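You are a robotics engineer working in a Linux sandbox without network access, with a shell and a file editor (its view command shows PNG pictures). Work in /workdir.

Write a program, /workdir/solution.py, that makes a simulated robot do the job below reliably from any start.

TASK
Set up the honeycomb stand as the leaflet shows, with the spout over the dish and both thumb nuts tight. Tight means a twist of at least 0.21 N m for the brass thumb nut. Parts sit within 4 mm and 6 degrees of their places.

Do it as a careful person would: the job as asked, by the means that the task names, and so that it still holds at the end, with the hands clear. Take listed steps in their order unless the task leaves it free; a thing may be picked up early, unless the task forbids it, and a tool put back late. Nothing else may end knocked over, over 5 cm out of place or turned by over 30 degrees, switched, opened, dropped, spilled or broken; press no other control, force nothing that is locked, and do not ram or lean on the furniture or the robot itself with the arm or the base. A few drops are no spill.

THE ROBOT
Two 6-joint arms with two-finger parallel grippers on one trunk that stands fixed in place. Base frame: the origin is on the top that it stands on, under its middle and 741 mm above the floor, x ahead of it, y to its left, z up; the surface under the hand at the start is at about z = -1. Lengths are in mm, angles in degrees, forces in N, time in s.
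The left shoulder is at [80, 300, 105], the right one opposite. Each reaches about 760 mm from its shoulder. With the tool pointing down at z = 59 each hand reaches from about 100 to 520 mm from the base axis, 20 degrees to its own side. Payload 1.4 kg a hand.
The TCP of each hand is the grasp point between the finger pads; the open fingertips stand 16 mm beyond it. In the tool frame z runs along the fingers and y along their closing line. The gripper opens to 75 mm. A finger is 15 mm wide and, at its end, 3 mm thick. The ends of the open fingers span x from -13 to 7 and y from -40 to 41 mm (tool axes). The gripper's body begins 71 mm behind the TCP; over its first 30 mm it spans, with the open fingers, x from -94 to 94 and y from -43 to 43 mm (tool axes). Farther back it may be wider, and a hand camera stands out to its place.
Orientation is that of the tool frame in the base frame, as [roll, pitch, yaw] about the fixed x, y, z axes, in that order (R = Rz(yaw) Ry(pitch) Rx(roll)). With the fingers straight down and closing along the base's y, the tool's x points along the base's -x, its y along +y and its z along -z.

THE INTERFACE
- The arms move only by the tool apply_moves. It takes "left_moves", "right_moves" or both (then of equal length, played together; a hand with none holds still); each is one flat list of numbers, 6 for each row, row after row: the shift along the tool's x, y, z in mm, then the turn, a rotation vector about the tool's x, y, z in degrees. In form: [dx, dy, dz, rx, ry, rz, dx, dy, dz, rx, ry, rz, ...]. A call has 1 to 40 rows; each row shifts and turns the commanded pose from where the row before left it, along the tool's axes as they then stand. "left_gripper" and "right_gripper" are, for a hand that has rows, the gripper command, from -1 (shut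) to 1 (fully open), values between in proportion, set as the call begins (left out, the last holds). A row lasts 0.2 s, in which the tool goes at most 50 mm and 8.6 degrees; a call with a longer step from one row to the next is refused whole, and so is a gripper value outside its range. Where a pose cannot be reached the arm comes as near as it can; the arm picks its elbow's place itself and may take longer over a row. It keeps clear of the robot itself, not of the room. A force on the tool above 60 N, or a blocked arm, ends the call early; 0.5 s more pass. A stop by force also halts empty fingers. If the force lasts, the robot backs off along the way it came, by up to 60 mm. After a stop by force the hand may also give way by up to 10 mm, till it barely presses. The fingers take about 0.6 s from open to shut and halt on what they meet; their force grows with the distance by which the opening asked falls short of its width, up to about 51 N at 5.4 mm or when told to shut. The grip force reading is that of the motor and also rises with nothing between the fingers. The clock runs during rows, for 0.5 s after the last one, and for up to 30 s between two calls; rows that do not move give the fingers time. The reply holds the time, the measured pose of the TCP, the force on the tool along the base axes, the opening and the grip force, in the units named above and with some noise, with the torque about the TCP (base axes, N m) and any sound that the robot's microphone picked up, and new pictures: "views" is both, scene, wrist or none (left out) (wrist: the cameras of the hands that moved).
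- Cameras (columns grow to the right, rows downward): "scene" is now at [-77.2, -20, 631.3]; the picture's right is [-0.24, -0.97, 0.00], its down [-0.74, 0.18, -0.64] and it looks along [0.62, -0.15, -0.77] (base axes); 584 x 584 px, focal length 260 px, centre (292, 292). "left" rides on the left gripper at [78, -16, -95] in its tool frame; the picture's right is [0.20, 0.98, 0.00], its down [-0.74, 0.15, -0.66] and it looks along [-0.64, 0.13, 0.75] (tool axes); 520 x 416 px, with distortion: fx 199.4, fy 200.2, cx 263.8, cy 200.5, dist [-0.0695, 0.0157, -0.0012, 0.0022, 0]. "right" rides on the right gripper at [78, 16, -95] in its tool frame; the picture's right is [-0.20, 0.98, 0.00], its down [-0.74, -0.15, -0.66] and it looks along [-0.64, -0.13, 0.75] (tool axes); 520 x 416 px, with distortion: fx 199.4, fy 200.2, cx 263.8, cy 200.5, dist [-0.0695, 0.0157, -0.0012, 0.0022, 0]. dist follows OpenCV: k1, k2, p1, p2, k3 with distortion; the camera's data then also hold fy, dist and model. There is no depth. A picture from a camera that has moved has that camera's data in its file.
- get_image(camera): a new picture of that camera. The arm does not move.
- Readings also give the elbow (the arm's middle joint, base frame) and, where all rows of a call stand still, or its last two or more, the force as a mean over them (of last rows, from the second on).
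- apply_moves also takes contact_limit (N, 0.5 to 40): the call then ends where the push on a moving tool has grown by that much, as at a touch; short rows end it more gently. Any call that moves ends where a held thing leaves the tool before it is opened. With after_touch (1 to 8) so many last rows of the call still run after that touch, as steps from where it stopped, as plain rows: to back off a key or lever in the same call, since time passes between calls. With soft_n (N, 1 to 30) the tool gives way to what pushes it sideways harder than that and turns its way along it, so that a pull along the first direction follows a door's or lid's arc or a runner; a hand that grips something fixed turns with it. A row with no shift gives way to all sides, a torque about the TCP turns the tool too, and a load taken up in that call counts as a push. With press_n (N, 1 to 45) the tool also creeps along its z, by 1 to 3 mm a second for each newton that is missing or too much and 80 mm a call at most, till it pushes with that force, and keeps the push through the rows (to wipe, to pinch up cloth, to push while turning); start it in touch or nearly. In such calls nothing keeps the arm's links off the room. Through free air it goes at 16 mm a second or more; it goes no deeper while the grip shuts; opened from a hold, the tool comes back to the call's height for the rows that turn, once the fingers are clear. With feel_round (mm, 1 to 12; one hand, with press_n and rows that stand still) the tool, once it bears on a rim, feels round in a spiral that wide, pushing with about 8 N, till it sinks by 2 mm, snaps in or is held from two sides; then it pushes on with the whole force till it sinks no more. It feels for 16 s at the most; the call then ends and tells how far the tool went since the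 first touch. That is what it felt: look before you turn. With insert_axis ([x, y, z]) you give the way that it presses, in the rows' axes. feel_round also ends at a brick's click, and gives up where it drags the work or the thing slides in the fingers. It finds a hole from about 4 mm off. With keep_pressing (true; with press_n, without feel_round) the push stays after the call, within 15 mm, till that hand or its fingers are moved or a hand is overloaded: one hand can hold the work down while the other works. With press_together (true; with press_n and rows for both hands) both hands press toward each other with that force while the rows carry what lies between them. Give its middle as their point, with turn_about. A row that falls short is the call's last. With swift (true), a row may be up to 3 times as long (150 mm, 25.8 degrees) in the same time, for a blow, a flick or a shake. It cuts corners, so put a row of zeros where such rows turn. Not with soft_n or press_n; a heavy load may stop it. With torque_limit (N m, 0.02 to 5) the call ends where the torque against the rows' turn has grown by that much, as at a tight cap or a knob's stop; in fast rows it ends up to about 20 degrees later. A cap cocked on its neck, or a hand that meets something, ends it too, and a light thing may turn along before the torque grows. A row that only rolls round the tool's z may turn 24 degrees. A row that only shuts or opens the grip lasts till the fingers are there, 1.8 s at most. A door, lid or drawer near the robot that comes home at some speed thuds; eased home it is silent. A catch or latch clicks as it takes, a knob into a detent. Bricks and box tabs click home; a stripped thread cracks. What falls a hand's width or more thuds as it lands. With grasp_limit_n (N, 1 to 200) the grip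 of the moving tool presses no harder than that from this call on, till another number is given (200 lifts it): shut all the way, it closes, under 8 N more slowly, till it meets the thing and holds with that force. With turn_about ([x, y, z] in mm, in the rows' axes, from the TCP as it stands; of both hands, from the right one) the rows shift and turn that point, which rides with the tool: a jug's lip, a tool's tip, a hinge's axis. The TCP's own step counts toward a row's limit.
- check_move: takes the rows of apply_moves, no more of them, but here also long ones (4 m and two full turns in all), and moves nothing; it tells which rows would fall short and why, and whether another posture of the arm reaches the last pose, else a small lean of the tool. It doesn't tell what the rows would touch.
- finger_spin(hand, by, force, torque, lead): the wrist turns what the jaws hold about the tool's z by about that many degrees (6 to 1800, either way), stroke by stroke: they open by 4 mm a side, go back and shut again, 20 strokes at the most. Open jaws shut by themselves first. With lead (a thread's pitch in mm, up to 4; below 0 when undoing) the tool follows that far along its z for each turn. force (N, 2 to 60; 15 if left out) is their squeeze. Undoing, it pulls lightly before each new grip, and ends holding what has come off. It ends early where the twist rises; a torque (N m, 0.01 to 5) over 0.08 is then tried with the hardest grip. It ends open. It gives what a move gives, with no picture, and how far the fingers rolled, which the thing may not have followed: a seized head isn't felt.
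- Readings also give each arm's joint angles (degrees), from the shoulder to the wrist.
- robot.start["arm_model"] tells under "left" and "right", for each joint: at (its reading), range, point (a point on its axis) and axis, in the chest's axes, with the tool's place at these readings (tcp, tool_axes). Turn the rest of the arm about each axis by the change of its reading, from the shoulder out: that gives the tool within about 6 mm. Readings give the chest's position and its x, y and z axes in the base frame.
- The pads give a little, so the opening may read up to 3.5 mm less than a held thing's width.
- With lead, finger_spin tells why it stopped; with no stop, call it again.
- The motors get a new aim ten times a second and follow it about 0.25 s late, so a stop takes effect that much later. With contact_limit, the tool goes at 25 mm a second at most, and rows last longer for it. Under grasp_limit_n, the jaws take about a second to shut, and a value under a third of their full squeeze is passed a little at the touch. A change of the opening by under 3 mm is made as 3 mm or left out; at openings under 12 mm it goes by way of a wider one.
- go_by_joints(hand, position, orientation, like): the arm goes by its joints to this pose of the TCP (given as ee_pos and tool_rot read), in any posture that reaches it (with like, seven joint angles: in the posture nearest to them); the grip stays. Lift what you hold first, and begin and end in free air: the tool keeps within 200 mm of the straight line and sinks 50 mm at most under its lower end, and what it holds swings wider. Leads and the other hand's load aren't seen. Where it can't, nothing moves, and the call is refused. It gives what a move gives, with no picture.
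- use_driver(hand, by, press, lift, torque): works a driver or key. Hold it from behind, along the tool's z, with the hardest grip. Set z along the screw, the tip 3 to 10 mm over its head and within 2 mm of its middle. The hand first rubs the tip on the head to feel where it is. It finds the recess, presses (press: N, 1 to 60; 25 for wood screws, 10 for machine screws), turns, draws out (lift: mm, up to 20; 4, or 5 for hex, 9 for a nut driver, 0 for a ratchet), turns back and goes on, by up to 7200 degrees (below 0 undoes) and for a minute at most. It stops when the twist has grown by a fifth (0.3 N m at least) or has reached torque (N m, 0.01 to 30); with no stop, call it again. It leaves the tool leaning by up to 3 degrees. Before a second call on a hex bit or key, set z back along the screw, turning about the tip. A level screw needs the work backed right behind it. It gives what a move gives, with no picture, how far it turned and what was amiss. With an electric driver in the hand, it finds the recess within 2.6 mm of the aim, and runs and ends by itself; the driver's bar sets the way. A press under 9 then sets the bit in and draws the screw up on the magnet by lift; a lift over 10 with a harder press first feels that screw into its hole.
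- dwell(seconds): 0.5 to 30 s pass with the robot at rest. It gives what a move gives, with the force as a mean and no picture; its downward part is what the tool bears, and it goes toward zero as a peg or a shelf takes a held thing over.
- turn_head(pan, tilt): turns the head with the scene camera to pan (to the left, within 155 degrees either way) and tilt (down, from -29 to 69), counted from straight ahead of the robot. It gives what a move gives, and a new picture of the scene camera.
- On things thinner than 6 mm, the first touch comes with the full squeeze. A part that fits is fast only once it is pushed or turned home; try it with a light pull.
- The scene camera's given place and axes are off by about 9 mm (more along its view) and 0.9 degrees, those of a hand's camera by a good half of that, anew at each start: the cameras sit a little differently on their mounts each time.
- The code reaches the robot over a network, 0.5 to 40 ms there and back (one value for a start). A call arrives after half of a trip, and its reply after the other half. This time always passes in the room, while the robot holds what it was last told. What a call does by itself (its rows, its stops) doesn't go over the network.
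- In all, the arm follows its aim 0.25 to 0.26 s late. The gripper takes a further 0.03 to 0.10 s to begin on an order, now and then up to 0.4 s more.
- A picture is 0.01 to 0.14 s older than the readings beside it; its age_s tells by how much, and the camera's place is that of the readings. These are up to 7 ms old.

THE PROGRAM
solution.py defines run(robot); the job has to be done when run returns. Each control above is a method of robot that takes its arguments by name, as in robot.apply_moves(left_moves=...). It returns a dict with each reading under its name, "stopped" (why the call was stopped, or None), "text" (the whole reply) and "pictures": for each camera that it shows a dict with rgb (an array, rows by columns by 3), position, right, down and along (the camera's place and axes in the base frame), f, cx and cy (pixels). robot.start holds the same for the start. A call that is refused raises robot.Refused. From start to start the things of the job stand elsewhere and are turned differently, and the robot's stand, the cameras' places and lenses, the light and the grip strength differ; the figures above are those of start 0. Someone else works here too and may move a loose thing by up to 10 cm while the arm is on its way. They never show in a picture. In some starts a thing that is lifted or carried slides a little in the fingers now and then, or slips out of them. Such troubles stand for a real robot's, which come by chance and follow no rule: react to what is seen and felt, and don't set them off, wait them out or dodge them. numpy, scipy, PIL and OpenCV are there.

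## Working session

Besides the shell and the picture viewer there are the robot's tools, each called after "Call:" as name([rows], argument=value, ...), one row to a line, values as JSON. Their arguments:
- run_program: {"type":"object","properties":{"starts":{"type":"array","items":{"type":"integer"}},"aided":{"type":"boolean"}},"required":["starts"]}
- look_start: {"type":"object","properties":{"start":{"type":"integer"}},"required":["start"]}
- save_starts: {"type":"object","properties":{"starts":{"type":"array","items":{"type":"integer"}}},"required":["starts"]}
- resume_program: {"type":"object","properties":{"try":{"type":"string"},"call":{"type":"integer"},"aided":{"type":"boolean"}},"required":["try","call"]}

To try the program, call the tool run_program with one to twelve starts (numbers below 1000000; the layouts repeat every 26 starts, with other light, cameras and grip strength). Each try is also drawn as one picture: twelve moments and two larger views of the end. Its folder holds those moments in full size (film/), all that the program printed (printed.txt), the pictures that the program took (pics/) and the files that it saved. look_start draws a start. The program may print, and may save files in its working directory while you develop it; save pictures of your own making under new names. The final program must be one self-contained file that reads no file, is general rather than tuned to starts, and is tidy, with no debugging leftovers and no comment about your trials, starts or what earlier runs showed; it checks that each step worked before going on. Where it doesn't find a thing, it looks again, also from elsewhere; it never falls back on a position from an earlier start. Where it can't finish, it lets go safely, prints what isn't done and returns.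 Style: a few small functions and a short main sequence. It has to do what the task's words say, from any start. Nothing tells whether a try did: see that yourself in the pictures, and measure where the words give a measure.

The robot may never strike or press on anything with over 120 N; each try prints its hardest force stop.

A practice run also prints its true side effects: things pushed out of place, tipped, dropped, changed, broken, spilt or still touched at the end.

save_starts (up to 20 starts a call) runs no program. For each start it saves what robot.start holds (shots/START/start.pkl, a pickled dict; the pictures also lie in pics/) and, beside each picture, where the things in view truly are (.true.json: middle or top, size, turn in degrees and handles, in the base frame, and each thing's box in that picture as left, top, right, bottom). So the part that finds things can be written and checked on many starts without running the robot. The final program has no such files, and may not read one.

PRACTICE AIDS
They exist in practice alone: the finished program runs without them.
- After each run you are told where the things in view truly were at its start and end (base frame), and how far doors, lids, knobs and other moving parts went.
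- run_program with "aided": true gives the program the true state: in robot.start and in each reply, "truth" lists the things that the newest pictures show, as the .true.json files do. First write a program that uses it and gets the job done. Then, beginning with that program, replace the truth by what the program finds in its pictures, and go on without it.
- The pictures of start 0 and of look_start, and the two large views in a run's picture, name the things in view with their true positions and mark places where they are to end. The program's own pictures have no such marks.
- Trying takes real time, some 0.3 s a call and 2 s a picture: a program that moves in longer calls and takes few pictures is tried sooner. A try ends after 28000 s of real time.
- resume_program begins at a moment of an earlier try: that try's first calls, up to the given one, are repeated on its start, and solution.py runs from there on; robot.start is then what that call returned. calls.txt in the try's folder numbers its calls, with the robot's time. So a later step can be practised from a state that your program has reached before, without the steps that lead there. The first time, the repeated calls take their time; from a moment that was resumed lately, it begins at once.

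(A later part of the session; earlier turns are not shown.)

```bash
cd /workdir && wc -l src/*.py dev/*.py tmp/full.py && cat src/10_geometry.py src/20_parts.py
```

```text
   177 src/10_geometry.py
   148 src/20_parts.py
   141 src/30_arms.py
   295 src/40_vision.py
   118 src/45_room.py
   214 src/50_planning.py
   152 src/60_handling.py
   218 src/70_assembly.py
    52 dev/collect.py
     7 dev/ed.py
    79 dev/explore_common.py
    40 dev/fitmodel.py
    47 dev/harness.py
    42 dev/kin.py
    21 dev/kin0.py
    11 dev/layouts.py
    61 dev/lib.py
   115 dev/measure.py
    16 dev/mont.py
   115 dev/sfm.py
    60 tmp/full.py
  2129 total
"""Sets up the honeycomb stand: dish, posts, gutter, comb frame, top bar and thumb nuts.

The robot calibrates its arms and cameras on what it sees, finds the parts by their edges, plans
grasps and paths on box models, and steers each part home with both hand cameras.
Lengths are in mm, angles in degrees. Poses are 4 x 4 matrices in a frame with the table at z = 0.
"""
import contextlib
import copy
import functools
import itertools

import cv2
import numpy as np
from scipy import fft
from scipy.sparse.csgraph import dijkstra
from scipy.spatial.distance import cdist
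from scipy.spatial.transform import Rotation

cv2.setNumThreads(1)
RNG = np.random.default_rng(0)
X, Y, Z = np.eye(3)


class Trouble(Exception):
    """A step did not work."""


# ---------------------------------------------------------------- poses

def pose(shift=(0, 0, 0), turn=(0, 0, 0)):
    """Poses from shifts and rotation vectors; both may be stacked."""
    shift, turn = np.broadcast_arrays(np.asarray(shift, float), np.radians(turn))
    T = np.zeros(shift.shape[:-1] + (4, 4))
    T[..., :3, :3] = Rotation.from_rotvec(turn.reshape(-1, 3).copy()).as_matrix().reshape(T.shape[:-2] + (3, 3))
    T[..., :3, 3], T[..., 3, 3] = shift, 1
    return T


def euler(shift, roll_pitch_yaw):
    return pose(shift, Rotation.from_euler("xyz", roll_pitch_yaw, True).as_rotvec(degrees=True))


def shifted(axis, by):
    return pose(np.multiply.outer(by, axis))


def turned(axis, by):
    return pose(turn=np.multiply.outer(by, axis))


def inv(T):
    out = np.zeros_like(T)
    out[..., :3, :3] = np.swapaxes(T[..., :3, :3], -1, -2)
    out[..., :3, 3:], out[..., 3, 3] = -out[..., :3, :3] @ T[..., :3, 3:], 1
    return out


def apply(T, points):
    return np.asarray(points) @ np.swapaxes(T[..., :3, :3], -1, -2) + (T[..., None, :3, 3] if T.ndim > 2 else T[:3, 3])


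def twist(T):
    """Shift and rotation vector of one pose."""
    return np.r_[T[:3, 3], Rotation.from_matrix(T[:3, :3]).as_rotvec(degrees=True)]


def screws(T):
    """Columns: how the room's origin moves and turns (radians) per mm and per degree along the axes of T."""
    spin = np.radians(T[:3, :3])
    return np.block([[T[:3, :3], np.cross(T[:3, 3], spin.T).T], [0 * spin, spin]])


def norm(v):
    return np.sqrt(np.einsum("...i,...i", v, v))


def unit(v):
    return v / (norm(v)[..., None] + 1e-12)


def line(A, B, mm, degrees=4):
    """Poses from just after A to B in even steps."""
    d = twist(inv(A) @ B)
    n = int(max(norm(d[:3]) / mm, norm(d[3:]) / degrees)) + 1
    share = np.arange(1, n + 1)[:, None] / n
    return A @ pose(share * d[:3], share * d[3:])


# ---------------------------------------------------------------- kinematics

SIDE = {"left": 1, "right": -1}
LINKS = np.array([(60, 0, 64), (20, 0, 41), (0, 0, 264), (245, 0, 60), (74, 0, 0), (0, 0, 0)], float)
AXES = [2, 1, 1, 1, 2, 0]
RANGE = np.array([(-145, 145), (-70, 115), (-70, 85), (-88, 88), (-80, 80), (-118, 118)], float)
FLANGE = pose((166.25, 0, -44), (0, 90, 0))
MASSES = np.array([0.1, 1.24, 0.85, 0.46, 0.35, 0.5])
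MASS_CENTRES = np.array([(0, 0, 20), (0, 0, 132), (120, 0, 55), (50, 0, 20), (30, 0, 0), (85, 0, -10)], float)
GIVE = np.array([0, 0.06, 0.07, 0.25, 0.9, 0.8])  # degrees per N m that the motors don't see


def frames(hand, q):
    """Frames of the six links and the tool for (stacked) joint angles."""
    q = np.radians(q)
    T, out = shifted(Y, 300 * SIDE[hand]), []
    for k, (link, axis) in enumerate(zip(LINKS, AXES)):
        S = np.tile(np.eye(4), q.shape[:-1] + (1, 1))
        a, b = (axis + 1) % 3, (axis + 2) % 3
        S[..., a, a] = S[..., b, b] = np.cos(q[..., k])
        S[..., b, a], S[..., a, b], S[..., :3, 3] = np.sin(q[..., k]), -np.sin(q[..., k]), link
        T = T @ S
        out.append(T)
    return np.stack(out + [T @ FLANGE], -3)


def angles(hand, T):
    """Joint angles for (stacked) tool poses; out of reach, the elbow leaves its range."""
    W = T @ inv(FLANGE)
    x, y, z = np.moveaxis(W[..., :3, 3] - (60, 300 * SIDE[hand], 105), -1, 0)
    swing = np.arctan2(y, x)
    c, s = np.cos(swing)[..., None], np.sin(swing)[..., None]
    ahead, across = c * W[..., 0, :3] + s * W[..., 1, :3], c * W[..., 1, :3] - s * W[..., 0, :3]
    pitch = np.arctan2(-W[..., 2, 0], ahead[..., 0])
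    r, z = np.hypot(x, y) - 20 - 74 * np.cos(pitch), z + 74 * np.sin(pitch)
    upper, fore, far = 264, np.hypot(245, 60), np.hypot(r, z)
    shoulder = np.arctan2(r, z) - np.arccos(np.clip((upper ** 2 + far ** 2 - fore ** 2) / (2 * upper * far), -1, 1))
    slope = np.arctan2(upper * np.cos(shoulder) - z, r - upper * np.sin(shoulder)) + np.arctan2(60, 245)
    return np.degrees(np.stack([swing, shoulder, slope - shoulder, pitch - slope,
                                np.arcsin(np.clip(across[..., 0], -1, 1)),
                                np.arctan2(-across[..., 2], across[..., 1])], -1))


def joint_screws(F):
    return np.transpose([screws(F[k])[:, 3 + axis] for k, axis in enumerate(AXES)])


def leeway(q):
    """Degrees to the nearest joint limit, or to where the wrist gets too near the first joint's axis."""
    upper, fore, hand = np.moveaxis(np.radians(np.cumsum(q[..., 1:4], -1)), -1, 0)
    out = 20 + 264 * np.sin(upper) + 245 * np.cos(fore) + 60 * np.sin(fore) + 74 * np.cos(hand)
    return np.minimum(np.minimum(q - RANGE[:, 0], RANGE[:, 1] - q).min(-1), (out - 60) / 6)


def sag(q):
    """How far each joint gives under the arm's weight."""
    F = frames("left", q)[..., :6, :3, :]
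    centres = np.einsum("...kij,kj->...ki", F[..., :3], MASS_CENTRES) + F[..., 3]
    beyond = np.triu(np.ones((6, 6))) * MASSES
    lever = beyond @ centres - beyond.sum(1)[:, None] * F[..., 3]
    axes = np.einsum("...kij,kj->...ki", F[..., :3], np.eye(3)[AXES])
    return GIVE * 9.81e-3 * (lever[..., 0] * axes[..., 1] - lever[..., 1] * axes[..., 0])


def beads(*chains):
    """Overlapping spheres (x, y, z, radius) along chains of such spheres."""
    out = []
    for chain in chains:
        chain = np.array(chain, float)
        out.append(chain[:1])
        for a, b in zip(chain, chain[1:]):
            out.append(np.linspace(a, b, int(norm((b - a)[:3]) / max(0.65 * (a[3] + b[3]), 10)) + 2)[1:])
    return np.vstack(out)


FINGER = beads([(4, 2, 13, 3), (-5, 12, -57, 13), (-82, 13, -59, 13), (-38, 9, -32, 9), (-1, 2, 11, 3)],
               [(-18, 9, -28, 9)])
PALM = beads(*[[(-1, y, -75, 12), (-83, y, -75, 12)] for y in (-28, 0, 28)],
             [(-44, 0, -105, 31), (-44, 0, -185, 34)], [(-82, 0, -97, 14)])
CAMERA = beads([(-8, -5, -122, 7), (66, -15, -114, 7)], [(89, -18, -109, 19)])
LIMBS = {0: beads([(15, 0, 41, 50)]), 1: beads([(0, 0, 60, 38), (0, 0, 264, 40)]),
         2: beads([(245, 0, 60, 36), (25, 0, 55, 40)]), 3: beads([(40, 0, 40, 30), (74, 0, 65, 38)])}


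def hand_spheres(hand, opening):
    """Centres and radii of the hand in its tool frame, for (stacked) openings."""
    spheres = np.vstack([FINGER, FINGER * (1, -1, 1, 1), PALM, CAMERA * (1, SIDE[hand], 1, 1)])
    share = np.repeat((0.5, -0.5, 0), (len(FINGER), len(FINGER), len(PALM) + len(CAMERA)))
    return spheres[:, :3] + np.multiply.outer(opening, np.outer(share, Y)), spheres[:, 3]
# ---------------------------------------------------------------- the parts

def box(x0, x1, y0, y1, z0, z1, T=np.eye(4)):
    """A solid as its pose and its half sizes."""
    return T @ pose(((x0 + x1) / 2, (y0 + y1) / 2, (z0 + z1) / 2)), np.abs([x1 - x0, y1 - y0, z1 - z0]) / 2


def drum(r, z0, z1):
    return [box(-0.92 * r, 0.92 * r, -0.38 * r, 0.38 * r, z0, z1, turned(Z, a)) for a in (0, 45, 90, 135)]


def edges(*corners, bulge=(0, 0)):
    """Samples (point, step, bulge) along a polyline. A bulge makes it the outline of a round body."""
    out = []
    for a, b in zip(np.array(corners, float), np.array(corners[1:], float)):
        n = int(norm(b - a) / 2.5) + 1
        share = (np.arange(n)[:, None] + 0.5) / n
        out.append(np.c_[a + share * (b - a), np.tile((b - a) / n, (n, 1)), np.interp(share, (0, 1), bulge)])
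    return out


def loop(outline, z):
    return edges(*[(x, y, z) for x, y in outline + outline[:1]])


def prism(outline, z0, z1):
    return loop(outline, z0) + loop(outline, z1) + [edges((x, y, z0), (x, y, z1))[0] for x, y in outline]


def rectangle(a, b, x=0, y=0):
    return [(x - a, y - b), (x + a, y - b), (x + a, y + b), (x - a, y + b)]


def circle(r, x=0, y=0):
    return [(x + r * np.cos(a), y + r * np.sin(a)) for a in np.linspace(0, 2 * np.pi, int(r) + 9)[1:]]


def flanks(x, z0, z1, r0, r1):
    return edges((x, 0, z0), (x, 0, z1), bulge=(r0, r1)) + edges((x, 0, z1), (x, 0, z0), bulge=(r1, r0))


class Shape:
    """Solids, visible edges, tint (warm, light, dark), the turn about z that leaves it the same,
    its other resting turns, where it can be pinched (centre, closing line, width), and its weight."""

    def __init__(self, name, solids, lines, tint, period=360, tumbles=(), pinches=(), weight=0):
        self.name, self.tint, self.period, self.pinches, self.weight = name, np.float32(tint), period, pinches, weight
        self.solids, self.halves = map(np.array, zip(*solids))
        self.edges = np.vstack(lines)
        self.corners = apply(self.solids, self.halves[:, None] * list(itertools.product((-1, 1), repeat=3)))
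        self.centre = (self.corners.min((0, 1)) + self.corners.max((0, 1))) / 2
        self.radius = norm(self.corners - self.centre).max()
        points = np.vstack([apply(T, list(itertools.product(*[np.linspace(-h, h, int(h / 11) + 2) for h in half])))
                            for T, half in solids])
        self.points = points[np.unique(points // 12, axis=0, return_index=True)[1]]
        turns = pose(turn=[(0, 0, 0), *tumbles]) @ pose(-self.centre)
        self.rests = [shifted(Z, -apply(T, self.corners)[..., 2].min()) @ T for T in turns]


BOTH, NOWHERE = (1, -1), shifted(Z, -1000)
WARM, LIGHT, DARK = np.eye(3)
BASE = Shape("base", [box(-150, 150, -79, 79, 0, 28)],
             prism(rectangle(150, 79), 0, 28) + loop(circle(31, y=-42), 34) + loop(circle(27, y=-42), 34)
             + loop(rectangle(11.4, 23.4, 110, 29), 28) + loop(rectangle(11.4, 23.4, -110, 29), 28), WARM)
DISH = Shape("dish", drum(29, 24, 34) + drum(26, 0, 24),
             loop(circle(30), 34) + loop(circle(27), 34) + loop(circle(26), 0) + flanks(0, 0, 34, 26, 30),
             LIGHT - WARM, 0, [180 * X],
             [((28 * x, 28 * y, 24), (x, y, 0), 3) for x, y in circle(1)] + [((0, 0, 24), (x, y, 0), 59) for x, y in circle(1)], 0.5)
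POST = Shape("post", [box(-11, 3, -23, 23, 0, 190), box(-11, 11, -23, 23, 0, 66), box(-6.1, -1.9, -2.1, 2.1, 190, 209)]
             + [box(-11, 11, 13 * s, 23 * s, 0, 190) for s in BOTH],
             [edges((x, y, 2), (x, y, 190))[0] for x, y in rectangle(11, 23)] + loop(rectangle(11, 23), 2)
             + loop([(11, 15), (11, 23), (-11, 23), (-11, -23), (11, -23), (11, -15), (3, -15), (3, 15)], 190)
             + edges((11, 13, 186), (11, 13, 66), (11, -13, 66), (11, -13, 186)) + flanks(-4, 191, 209, 3, 3),
             WARM, 360, [90 * Y, -90 * Y, 90 * X, -90 * X],
             [((0, 0, z), Y, 46) for z in (60, 90, 120, 150, 178)] + [((0, 0, 52), X, 22)]
             + [((0, 13 * s, z), X, 22) for z in (90, 130, 175) for s in BOTH], 1.1)
POST_TOP = copy.copy(POST)
POST_TOP.edges = POST.edges[(POST.edges[:, 2] > 189) & (np.abs(POST.edges[:, 1]) < 16)]
TRAY = [(10, -43), (94, 0), (94, 43), (-94, 43), (-94, 0), (-10, -43)]
GUTTER = Shape("gutter", [box(-94, 94, 41, 43, 0, 22), box(-94, 94, 0, 43, 0, 2)]
               + [solid for s in BOTH for solid in (
                   box(92 * s, 94 * s, 0, 43, 0, 22), box(92 * s, 106 * s, 9, 33, 0, 22),
                   box(-47, 47, 0, 2, 0, 22, pose((52 * s, -21.5, 0), 27.1 * s * Z)),
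                   box(-47, 47, 0, 40, 0, 2, pose((52 * s, -21.5, 0), 27.1 * s * Z)))],
               edges(*[(x, y, 22) for x, y in TRAY]) + loop(TRAY, 2) + [edges((x, y, 2), (x, y, 22))[0] for x, y in TRAY]
               + edges(*[(x, y, 22) for x, y in ((9, -41.2), (92, 1.2), (92, 41), (-92, 41), (-92, 1.2), (-9, -41.2))])
               + prism(rectangle(6, 12, 100, 21), 0, 22) + prism(rectangle(6, 12, -100, 21), 0, 22),
               0.3 * LIGHT - WARM, 360, [180 * X, -90 * X],
               [((x, 42, 13), Y, 2) for x in (-70, -35, 0, 35, 70)]
               + [((x * s, 0.512 * x - 47, 13), (43 * s, -84, 0), 2) for x in (22, 45, 68) for s in BOTH], 1)
FRAME = Shape("comb frame", [box(-106, 106, -12, 12, 0, 100)],
              prism(rectangle(106, 12), 0, 100) + edges((-98, 12, 10), (-98, 12, 90), (98, 12, 90), (98, 12, 10))
              + edges((-98, -12, 10), (-98, -12, 90), (98, -12, 90), (98, -12, 10)), WARM, 180, [90 * X],
              [((x, 0, 94), Y, 24) for x in range(-80, 81, 20)], 3)
BAR = Shape("top bar", [box(-127, 127, -18, 18, 0, 12)],
            prism(rectangle(127, 18), 0, 12) + [e for s in BOTH for z in (0, 12) for e in loop(circle(3.8, 114 * s), z)],
            WARM, 180, [90 * X],
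            [((x, 0, 8), Y, 36) for x in range(-90, 91, 30)] + [((x, 6 * s, 6), Z, 12) for x in (-60, 0, 60) for s in BOTH], 0.7)
NUT = Shape("thumb nut", drum(14, 5, 16) + drum(8, 0, 5),
            [e for r, z in ((14, 16), (2.6, 16), (14, 5), (8, 0), (2.6, 0)) for e in loop(circle(r), z)]
            + flanks(0, 5, 16, 14, 14) + flanks(0, 0, 5, 8, 8),
            WARM, 0, [90 * X, 180 * X], [((0, 0, 10.5), (x, y, 0), 28) for x, y in circle(9)[:9]], 0.6)
CRADLE = Shape("comb holder", [box(-115, 115, -40, 40, 0, 22)], prism(rectangle(115, 40), 0, 22), DARK, 180)
BLOCK = Shape("post holder", [box(-75, 75, -40, 40, 0, 28)], prism(rectangle(75, 40), 0, 28), DARK, 180, [90 * X, 90 * Y])
LEAFLET = Shape("leaflet", [box(-210, 210, -4, 0, 0, 303, pose((0, y, 1), lean * X)) for y, lean in ((127, 29.2), (-169, -29.2))],
                edges((-211, 127, 1), (211, 127, 1), (211, -21, 266), (-211, -21, 266), (-211, 127, 1)), LIGHT, 180)
PLATE = Shape("arm plate", [box(-40, 40, -104, 104, 0, 12)], prism(rectangle(40, 104), 0, 12), DARK)


class Unknown:
    """Six numbers that pictures can correct, and how far off they may be."""

    def __init__(self, *spread):
        self.value, self.spread = np.zeros(6), np.repeat(spread, 6 // len(spread)).astype(float)

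    def pose(self):
        return pose(self.value[:3], self.value[3:])


class Thing:
    """A part that lies in the room, or rides on an arm's tool or on another part."""

    def __init__(self, shape, T=NOWHERE):
        self.shape, self.missing = shape, False
        self.put(T)

    def put(self, T, on=None, spread=(1, 1)):
        self.on, self.error = on, Unknown(*spread)
        self.pivot = pose(0 * Z if isinstance(on, Arm) else T[:3, 3] if on else apply(T, self.shape.centre))
        self.offset = inv(self.pivot) @ T

    def doubt(self, *spread):
        self.put(self.local(), self.on, spread)
        return self

    def local(self):
        return self.pivot @ self.error.pose() @ self.offset

    def pose(self):
        return self.on.pose() @ self.local() if self.on else self.local()

    def middle(self):
        return apply(self.pose(), self.shape.centre)

    def chain(self, view):
        """Its pose when the view was taken, and how each unknown moves it."""
        under, moves = self.on.chain(view) if self.on else (np.eye(4), {})
        return under @ self.local(), {**moves, self.error: screws(under @ self.pivot @ self.error.pose())}
```

```bash
cd /workdir && cat src/30_arms.py src/40_vision.py
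```

```text
# ---------------------------------------------------------------- the arms

MOUNT = {"left": euler((76.7, -15.6, -95), (-41.05, 0, 78.3)), "right": euler((76.7, 15.6, -95), (-41.05, 0, 101.7))}
STIFFNESS = np.radians([80, 80, 80, 10, 10, 10]) * 1000  # N mm per degree
EMPTY = 0.8  # a narrower grip holds nothing
PLAY, SLACK = np.array([0.11, 0, 0, 0, 0, 0]), np.array([0.1, 0.06, 0.06, 0.1, 0.12, 0.15])


class Stance:
    """An arm's readings while it rests, and how far off they are in postures like this one."""

    def __init__(self, arm, q):
        self.arm, self.q, self.slack = arm, q, arm.slack

    def joints(self):
        q = self.q + self.arm.offsets.value + self.slack.value
        return q + sag(q)


class Arm:
    """One arm with its calibration. Joint angles are true ones, unless they are called read or aimed."""

    def __init__(self, room, hand):
        self.room, self.hand, self.seat = room, hand, pose((60, 300 * SIDE[hand], 0))
        self.foot, self.offsets = Unknown(10, 1.2), Unknown(0.1, 0.7, 0.7, 2.5, 2.5, 2.5)
        self.mount, self.slack = Unknown(3, 3, 5, 0.4, 0.4, 0.4), Unknown(*SLACK)
        self.aim = self.goal = self.reading(room.robot.start)
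        self.stance, self.trim = Stance(self, self.aim), np.zeros(6)
        self.note(room.robot.start)

    @property
    def other(self):
        return next(arm for arm in self.room.arms if arm is not self)

    @property
    def load(self):
        return next((thing for thing in self.room.things if thing.on is self), None)

    def reading(self, reply):
        return angles(self.hand, euler(reply[self.hand + "_ee_pos"], reply[self.hand + "_tool_rot"]))

    def note(self, reply):
        self.read, self.opening = self.reading(reply), reply[self.hand + "_gripper_width"]
        self.stance = Stance(self, np.clip(self.stance.q, self.read - PLAY, self.read + PLAY))

    def stand(self):
        return self.seat @ self.foot.pose() @ inv(self.seat)

    def frames(self, q):
        return self.stand() @ frames(self.hand, q)

    def solve(self, T):
        return angles(self.hand, inv(self.stand()) @ T)

    def leeway(self, q):
        return leeway(q - self.offsets.value)

    def pose(self):
        return self.frames(self.stance.joints())[6]

    def chain(self, view):
        """The tool's pose when the view was taken, and how each unknown moves it."""
        stance = view.stances[self]
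        F = self.frames(stance.joints())
        moves = joint_screws(F)
        return F[6], {self.foot: screws(self.seat @ self.foot.pose()), self.offsets: moves, stance.slack: moves}

    def spheres(self, q, opening, load=None):
        """Centres and radii: the load, the hand, then the links from the wrist back to the shoulder."""
        F = self.frames(q)
        bodies = [(6, apply(load.local(), load.shape.points), np.full(len(load.shape.points), 2))] if load else []
        bodies += [(6, *hand_spheres(self.hand, opening))] + [(k, LIMBS[k][:, :3], LIMBS[k][:, 3]) for k in (3, 2, 1, 0)]
        return (np.concatenate([apply(F[..., k, :, :], centres) for k, centres, _ in bodies], -2),
                np.concatenate([radii for _, _, radii in bodies]))

    def body(self, q=None, opening=None, load=None):
        """The spheres that the other arm must keep out of, with a wide berth round the links."""
        centres, radii = self.spheres(self.stance.joints() if q is None else q, opening or self.opening, load)
        return np.c_[centres, radii + 8 + 14 * (radii > 35)]

    def strain(self, q, force, at):
        """How far the springy joints must be aimed beyond q to exert a force at a point of the tool's frame."""
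        F = self.frames(q)
        return np.degrees(np.r_[force, np.cross(apply(F[6], at), force)] @ joint_screws(F)) / STIFFNESS

    def send(self, aims, opening=None, **options):
        """Aims at one set of joint angles per row."""
        if opening is not None:
            options[self.hand + "_gripper"] = float(np.clip(opening / 37.5 - 1, -1, 1))
        aims = np.vstack([self.aim, np.clip(aims, *RANGE.T)])
        sizes = [norm(step.reshape(2, 3)) / (47, 8.1) for step in steps(self.hand, aims)]
        aims = np.vstack([np.linspace(a, b, int(size.max()) + 2)[1:] for a, b, size in zip(aims, aims[1:], sizes)])
        for part in np.array_split(aims, (len(aims) + 39) // 40):
            rows = steps(self.hand, np.vstack([self.aim, part]))
            reply = self.room.call("apply_moves", **{self.hand + "_moves": rows.ravel().tolist()}, **options)
            self.aim = part[-1]
            if reply["stopped"] or "out of reach" in reply["text"]:
                self.halt(reply)
                raise Trouble(reply["stopped"] or "out of reach")

    def halt(self, reply):
        """Aims the arm at where it stands, as its aim is not known after a call that ended early."""
        self.aim, self.goal, self.trim = self.read, self.stance.joints(), np.zeros(6)
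        with contextlib.suppress(self.room.robot.Refused):
            self.room.call("go_by_joints", hand=self.hand, position=reply[self.hand + "_ee_pos"],
                           orientation=reply[self.hand + "_tool_rot"], like=reply[self.hand + "_joint angles"])

    def play(self, path, opening=None, push=0, **options):
        """Moves through joint angles, bearing the load's weight."""
        path, load = np.array(path), self.load
        aims = path - sag(path) - self.offsets.value + self.trim + push
        if load:
            aims += [self.strain(q, load.shape.weight * Z, apply(load.local(), load.shape.centre)) for q in path]
        self.goal = path[-1]
        self.send(aims, opening, **options)
        if load and self.opening < EMPTY:
            raise Trouble("it slipped out of the fingers")

    def anchor(self, share=0.7):
        """From now on, makes up for how far the arm has come to rest from its goal."""
        miss = share * (self.goal - self.stance.joints())
        self.trim, self.goal = self.trim + miss, self.goal - miss

    def glide(self, T, mm=8, **options):
        """Moves the tool in a straight line."""
        path = self.solve(line(self.frames(self.goal)[6], T, mm))
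        if self.leeway(path).min() < -4:
            raise Trouble("out of reach")
        self.play(path, **options)


def steps(hand, q):
    """The rows that lead through joint angles."""
    T = frames(hand, q)[:, 6]
    return np.array([twist(step) for step in inv(T[:-1]) @ T[1:]])


def ramp(a, b, mm=40):
    """Joint angles that ease from a to b."""
    size = norm(steps("left", np.linspace(a, b, 9)).reshape(-1, 2, 3)).max(0) / (mm, mm / 5.5)
    return a + np.outer(0.5 - 0.5 * np.cos(np.linspace(0, np.pi, int(12.5 * size.max()) + 3)[1:]), b - a)
# ---------------------------------------------------------------- seeing

POLE = beads([(-5, 0, 30, 52), (-5, 0, 75, 48)], [(-10, 0, 115, 24), (-140, 0, 480, 24)], [(-110, 0, 590, 95)])
OPPONENT = np.float32([(0.33, 0.34, 0.33), (0.7, 0, -0.7), (0.35, -0.7, 0.35)])


class View:
    """A picture with the arms' stances at that moment."""

    def __init__(self, picture, arms, arm=None, mount=None):
        self.arm, self.mount = arm, arm.mount if arm else mount
        self.stances, self.openings = {a: a.stance for a in arms}, {a: a.opening for a in arms}
        self.rgb = np.ascontiguousarray(picture["rgb"], np.uint8)
        self.image = cv2.GaussianBlur(np.float32(self.rgb) @ OPPONENT.T, (0, 0), 0.6)
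        self.focal = np.array([picture["f"], picture.get("fy", picture["f"])])
        self.centre, self.dist = np.array([picture["cx"], picture["cy"]]) - 0.5, np.array(picture.get("dist", np.zeros(5)))
        self.given, self.slack = pose(picture["position"]), Unknown(0.5, 0.1)
        self.given[:3, :3] = Rotation.from_matrix(np.c_[picture["right"], picture["down"], picture["along"]]).as_matrix()

    def chain(self):
        """The camera's pose, and how each unknown moves it."""
        if self.arm:
            tool, moves = self.arm.chain(self)
            C = tool @ MOUNT[self.arm.hand] @ self.mount.pose()
        else:
            C = self.given @ self.slack.pose() @ self.mount.pose()
            moves = {self.slack: screws(C)}
        return C, {**moves, self.mount: screws(C)}

    def project(self, points):
        """Pixels of points in the camera's frame, and which of them lie in the picture."""
        k1, k2, p1, p2 = map(float, self.dist[:4])
        depth = np.maximum(points[..., 2], 1)
        x, y = points[..., 0] / depth, points[..., 1] / depth
        r2 = np.minimum(x * x + y * y, 9)
        scale = 1 + r2 * (k1 + k2 * r2) + 2 * (p1 * y + p2 * x)
        u = (x * scale + p2 * r2) * float(self.focal[0]) + float(self.centre[0])
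        v = (y * scale + p1 * r2) * float(self.focal[1]) + float(self.centre[1])
        inside = (depth > 20) & (r2 < 3.5) & (u > 3) & (v > 3) & (u < self.rgb.shape[1] - 4) & (v < self.rgb.shape[0] - 4)
        return np.stack([u, v], -1), inside

    def rays(self, pixels):
        flat = cv2.undistortPoints(((pixels - self.centre) / self.focal)[:, None], np.eye(3), self.dist)[:, 0]
        return unit(np.c_[flat, np.ones(len(flat))])

    def blockers(self, things):
        """All that can hide something: solids and spheres."""
        spheres = [np.c_[a.spheres(s.joints(), self.openings[a])] for a, s in self.stances.items()]
        return [(t.chain(self)[0], t.shape) for t in things], np.vstack(spheres + [POLE])


def free_length(eye, rays, placed, spheres):
    """How far each ray from the eye gets."""
    to = spheres[:, :3] - eye
    along = rays @ to.T
    hit = (along ** 2 > norm(to) ** 2 - spheres[:, 3] ** 2) & (along > 30)
    length = np.where(hit, along - spheres[:, 3], 1e4).min(1, initial=1e4)
    for T, shape in placed:
        to = apply(T, shape.centre) - eye
        near = (rays @ to) ** 2 > to @ to - shape.radius ** 2
        if near.any():
            A = inv(T @ shape.solids)
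            way = A[:, :3, :3] @ rays[near].T + 1e-9
            middle, half = -apply(A, eye[None]).transpose(0, 2, 1) / way, np.abs((shape.halves[..., None] - 0.3) / way)
            enter, leave = (middle - half).max(1), (middle + half).min(1)
            length[near] = np.minimum(length[near], np.where((leave > enter) & (enter > 0), enter, 1e4).min(0))
    return length


def outline(view, C, T, shape, blockers):
    """A part's visible edge samples, some pixels apart: points, pixels and the edges' directions in the picture."""
    points, steps = apply(T, shape.edges[:, :3]), shape.edges[:, 3:6] @ T[:3, :3].T
    points += shape.edges[:, 6:] * unit(np.cross(steps, points - C[:3, 3]))
    (pixels, ahead), (inside, _) = view.project(apply(inv(C), np.array([points, points + steps])))
    keep = np.flatnonzero(np.diff(np.cumsum(norm(ahead - pixels) * inside) // 3.5, prepend=0))
    sight = points[keep] - C[:3, 3]
    keep = keep[free_length(C[:3, 3], unit(sight), *blockers) > norm(sight) - 0.5]
    return points[keep], pixels[keep], unit(ahead - pixels)[keep]


def crossings(view, pixels, along, reach):
    """Offsets and strengths of the six clearest edges that run beside each sample."""
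    across = along[:, ::-1] * (1, -1)
    offsets = np.arange(-reach - 2, reach + 2.1, 0.5)
    rows = [cv2.remap(view.image, np.float32((pixels + side * along)[:, None] + across[:, None] * offsets[:, None]),
                      None, cv2.INTER_CUBIC, borderMode=cv2.BORDER_REPLICATE) for side in (-1.5, 0, 1.5)]
    mean = sum(rows) / 3
    slope, skew = norm(mean[:, 2:] - mean[:, :-2]), norm(rows[2] - rows[0])[:, 2:-2] / 3
    a, b, c = slope[:, :-2], slope[:, 1:-1], slope[:, 2:]
    clutter = cv2.blur(slope, (21, 1))[:, 1:-1]
    strength = ((b > a) & (b >= c)) * b ** 2 / (b ** 2 + (1.2 + 0.8 * clutter) ** 2 + (3 * skew) ** 2)
    place = offsets[2:-2] + np.clip(0.25 * (c - a) / np.maximum(2 * b - a - c, 1e-6), -0.5, 0.5)
    best = np.argsort(-strength, 1)[:, :6]
    return np.take_along_axis(place, best, 1), np.take_along_axis(strength, best, 1) ** 2


def columns(free, moves, against):
    """How the free unknowns, in units of their spread, move one body against another."""
    zero = np.zeros((6, 6))
    return np.hstack([(moves.get(u, zero) - against.get(u, zero)) * u.spread for u in free])


def edge_terms(views, things, scenery, free, loose):
    """For all visible samples: pixels per unknown, the edges found beside them, and whose samples they are."""
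    terms = [(np.zeros((0, 6 * len(free))), np.zeros((0, 6)), np.zeros((0, 6)), np.zeros(0, int))]
    for view in views:
        (C, camera_moves), blockers = view.chain(), view.blockers({*scenery, *things})
        for k, thing in enumerate(things):
            T, moves = thing.chain(view)
            points, pixels, along = outline(view, C, T, thing.shape, blockers)
            if len(points):
                nudged = view.project(apply(inv(C), points[:, None] + 0.1 * np.eye(3)))[0]
                push = 10 * np.einsum("nij,nj->ni", nudged - pixels[:, None], along[:, ::-1] * (1, -1))
                J = np.c_[push, np.cross(points, push)] @ columns(free, moves, camera_moves)
                reach = int(np.clip(2 * loose * norm(J).max(), 3, 24))
                terms.append((J, *crossings(view, pixels, along, reach), np.full(len(J), k)))
    return [np.concatenate(t) for t in zip(*terms)]


def align(J, offsets, strengths, H, g, starts):
    """Draws the samples onto the edges from many starts at once. Gives the best step and how well each sample fits."""
    steps = RNG.normal(size=(starts, len(g))) * np.linspace(0, 1.4, starts)[:, None] ** 0.5
    for blur in (3, 3, 2, 2, 1.4, 1.4, 1, 1, 0.7, 0.6, 0.6)[0 if starts > 1 else 5:]:
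        miss = offsets - (steps @ J.T)[..., None]
        pull = strengths * np.exp(-0.5 * (miss / blur) ** 2)
        fit = pull.sum(-1)
        score = np.log(fit + 0.15).sum(1) + steps @ g - 0.5 * (steps @ H * steps).sum(1)
        order = np.argsort(-score)[:1 + len(steps) * (blur > 0.6) * 3 // 4]
        share = 0.6 / (fit[order] + 0.15) / blur ** 2
        ahead = (share * (pull * offsets).sum(-1)[order]) @ J + g
        steps = np.linalg.solve(J.T * (share * fit[order])[:, None] @ J + H, ahead[..., None])[..., 0]
    return steps[0], np.minimum(fit[order[0]], 1)


def advance(free, step):
    for unknown, part in zip(free, step.reshape(-1, 6)):
        unknown.value += part * unknown.spread


def prior(free):
    return np.eye(6 * len(free)), -np.concatenate([u.value / u.spread for u in free])


def slacks(views):
    return list(dict.fromkeys(u for v in views for u in [s.slack for s in v.stances.values()] + [v.slack] * (not v.arm)))


def fit(views, things, scenery, also=(), known=prior, rounds=(1, 0.3, 0)):
    """Corrects the things' poses, and other unknowns too. Gives for each thing its fit (0 to 1) and its sample count."""
    free = [t.error for t in things] + list(also)
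    for loose in rounds:
        J, offsets, strengths, owner = edge_terms(views, things, scenery, free, loose)
        step, fits = align(J, offsets, strengths, *known(free), 1 + int(40 * loose ** 2))
        advance(free, step)
    counts = np.bincount(owner, minlength=len(things))
    return np.bincount(owner, fits, len(things)) / (counts + 3), counts


def landmarks(views):
    """Pairs of views with their rays to the same spots in the room."""
    sift, found, pairs = cv2.SIFT_create(900, contrastThreshold=0.02, enable_precise_upscale=True), [], []
    for view in views:
        spots, looks = sift.detectAndCompute(cv2.cvtColor(view.rgb, cv2.COLOR_RGB2GRAY), None)
        if len(spots) > 10:
            rays, C = view.rays(np.array([s.pt for s in spots])), view.chain()[0]
            room = free_length(C[:3, 3], rays @ C[:3, :3].T, [], view.blockers([])[1] + (0, 0, 0, 5)) > 2000
            found.append((view, rays[room], unit(np.sqrt(looks[room]))))
    for (v, a, first), (w, b, second) in itertools.combinations(found, 2):
        if min(len(a), len(b)) > 10:
            apart = 1 - first @ second.T
            mate, two = apart.argmin(1), np.partition(apart, 1, axis=1)
            good = (two[:, 0] < 0.55 * two[:, 1]) & (apart.argmin(0)[mate] == np.arange(len(a)))
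            if good.sum() > 7:
                pairs.append((v, w, a[good], b[mate[good]]))
    return pairs


def landmark_terms(pairs, free, tolerance):
    """Normal equations that make the rays of each landmark meet."""
    H, g = prior(free)
    chains = {view: view.chain() for view in {view for pair in pairs for view in pair[:2]}}
    for v, w, a, b in pairs:
        (A, first), (B, second) = chains[v], chains[w]
        a, b, t = a @ A[:3, :3].T, b @ B[:3, :3].T, (B - A)[:3, 3]
        scale = 200 / (np.hypot(norm(np.cross(t, a)), norm(np.cross(t, b))) + 1)
        normal = np.cross(a, b)
        miss, push = scale * (normal @ t), normal - np.outer(normal @ unit(t), unit(t))
        J = scale[:, None] * np.c_[push, np.cross(B[:3, 3], push) + np.cross(b, np.cross(t, a))]
        weighted, S = 2 * J.T * (tolerance / (tolerance ** 2 + miss ** 2)) ** 2, columns(free, second, first)
        H, g = H + S.T @ (weighted @ J) @ S, g - S.T @ (weighted @ miss)
    return H, g


CELL = 4
GRID = np.stack(np.meshgrid(np.arange(-80, 944, CELL), np.arange(-864, 864, CELL), [0], indexing="ij"), -1)[:, :, 0]


def overheads(views, scenery):
    """Gives a function: for a height, the tints and edge directions that the views agree on over the table."""
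    prepared = []
    for view in views:
        C, (rows, cols) = view.chain()[0], view.rgb.shape[:2]
        rays = view.rays(np.mgrid[0:rows:4, 0:cols:4][::-1].reshape(2, -1).T + 1.5) @ C[:3, :3].T
        length = free_length(C[:3, 3], rays, *view.blockers(scenery))
        ground = C[:3, 3] + rays * C[2, 3] / np.maximum(-rays[:, 2:], 1e-3)
        bare = (length > 2000) & (np.abs(ground[:, 0] - 300) < 260) & (np.abs(ground[:, 1]) < 560)
        if bare.sum() > 50:
            rgb = (view.rgb + 8.0) / (np.median(view.rgb[::4, ::4].reshape(-1, 3)[bare], 0) + 8)
            warm, light = np.clip(2 * np.log(rgb[..., 0] / rgb[..., 2]) - 0.25, 0, 1), np.log(rgb.mean(2))
            tints = np.dstack([warm, np.clip(2.5 * light - 0.3, 0, 1) * (1 - warm), np.clip(-1.6 * light - 0.3, 0, 1) * (1 - warm)])
            depth = cv2.resize(cv2.erode(np.float32(length).reshape(view.rgb[::4, ::4].shape[:2]), None), (cols, rows),
                               interpolation=cv2.INTER_NEAREST)
            prepared.append((view, np.float32(inv(C)), np.float32(np.dstack([tints, depth]))))

    @functools.cache
    def overhead(z):
        tints, grain, count = 0, 0, 1.0
        for view, A, layers in prepared:
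            points = apply(A, np.float32(GRID + z * Z))
            pixels, inside = view.project(points)
            layers, image = (cv2.remap(m, pixels, None, cv2.INTER_LINEAR, borderMode=cv2.BORDER_REPLICATE) for m in (layers, view.image))
            seen = inside & (layers[..., 3] > norm(points))
            slope = cv2.Sobel(image, -1, 0, 1, scale=1 / 8) + 1j * cv2.Sobel(image, -1, 1, 0, scale=1 / 8)
            doubled = np.einsum("ijk,ijk->ij", slope, slope)
            tints, grain, count = tints + layers[..., :3] * seen[..., None], grain + seen * doubled / (np.abs(doubled) + 40), count + seen
        return tints / count[..., None], grain / count
    return overhead


def candidates(shape, rest, overhead, count):
    """The likeliest poses of a shape that lies on the table in the given way, with their scores."""
    def stamp(points, values, blur):
        template = np.zeros(GRID.shape[:2], np.complex64)
        np.add.at(template, tuple(np.rint(points[:, :2] / CELL).astype(int).T), values)
        return np.conj(fft.fft2(template)) * blur

    blur = np.float32(np.exp(-16 * (fft.fftfreq(len(GRID))[:, None] ** 2 + fft.fftfreq(GRID.shape[1]) ** 2)))
    top = apply(rest, shape.corners[0])[:, 2].max()
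    points, steps = apply(rest, shape.edges[:, :3]), unit(shape.edges[:, 3:6]) @ rest[:3, :3].T
    rim = (np.abs(points[:, 2] - top) < 7) & (np.abs(steps[:, 2]) < 0.5)
    layers = [(fft.fft2(overhead(round(top))[1]), points[rim], -(steps[rim, 0] + 1j * steps[rim, 1]) ** 2 / rim.sum(), 2)]
    flat = np.mgrid[-230:231:3, -130:131:3, 0:1].reshape(3, -1).T
    levels = np.arange(top, 10, -55)
    for z in levels:
        gap = box_gaps(flat + (z - 2) * Z, rest @ shape.solids, shape.halves)
        core, halo = gap < 1, (gap > 5) & (gap < 14)
        values = 0.6 * (core / core.sum() - 0.7 * halo / halo.sum()) / len(levels)
        layers.append((fft.fft2(overhead(round(z))[0] @ shape.tint), flat[core | halo], values[core | halo], 0))
    yaws = np.arange(0, max(shape.period, 1) if abs(rest[2, 2]) > 0.9 else 360, min(800 / norm(points[:, :2]).max(), 30))
    scores = np.array([fft.ifft2(sum(spectrum * stamp(apply(turned(Z, yaw), at), values * np.exp(1j * spin * np.radians(yaw)), blur)
                                     for spectrum, at, values, spin in layers)).real for yaw in yaws], np.float32)
    for _ in range(count):
        k, i, j = np.unravel_index(scores.argmax(), scores.shape)
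        yield scores[k, i, j], pose(GRID[i, j], yaws[k] * Z) @ rest
        scores[np.cos(np.radians(yaws - yaws[k])) > 0.7, max(i - 6, 0):i + 7, max(j - 6, 0):j + 7] = -1


def box_gaps(points, solids, halves):
    """Distance from each point to the nearest solid."""
    return norm(np.maximum(np.abs(apply(inv(solids), points)) - halves[:, None], 0)).min(0)


def overlaps(thing, others):
    core = apply(thing.pose(), 0.7 * thing.shape.edges[::5, :3] + 0.3 * thing.shape.centre)
    return any(box_gaps(core, o.pose() @ o.shape.solids, o.shape.halves).min() == 0 for o in others)


def lying(thing, mm, degrees):
    """Lets a fit shift the thing on its support and turn it about the vertical."""
    return thing.doubt(mm, mm, 0.05, 0.02, 0.02, degrees)


def search(thing, views, scenery):
    """Puts a thing where it matches the views best, and gives its fit. A spot where it was missed counts less."""
    shape, overhead, was = thing.shape, overheads(views, scenery), thing.middle()
    usual = shifted(Z, 6 * (shape is FRAME))
    guesses = [(1.15 * (score + 0.5), T) for score, T in candidates(shape, usual, overhead, 16 if shape is POST else 6)]
    guesses += [(score + 0.5, T) for rest in shape.rests[1:] for score, T in candidates(shape, rest, overhead, 4)]
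    guesses += [(1.1 * max(odds for odds, _ in guesses), thing.pose())] * int(was[2] > 0)
    matches = []
    for odds, T in guesses:
        trial = lying(Thing(shape, T), 4, min(900 / norm(np.ptp(apply(T, shape.points), axis=0)[:2]), 20))
        if not overlaps(trial, [other for other in scenery if other is not thing.on]):
            quality, stayed = fit(views, [trial], scenery)[0][0], norm(trial.middle() - was) < 8
            matches.append((quality * odds / (1 + (thing.missing and stayed)), quality, stayed, trial.pose()))
    if not matches:
        raise Trouble(f"the {shape.name} is not to be seen")
    _, quality, stayed, T = max(matches, key=lambda match: match[0])
    if shape is POST:
        tops = [lying(Thing(POST_TOP, way), 0.5, 1) for way in T @ turned(Z, (0, 180))]
        T = max(tops, key=lambda top: fit(views, [top], scenery, rounds=[0])[0][0]).pose()
    if not (stayed and thing.on):
        thing.put(T)
    thing.missing = False
    return quality
```

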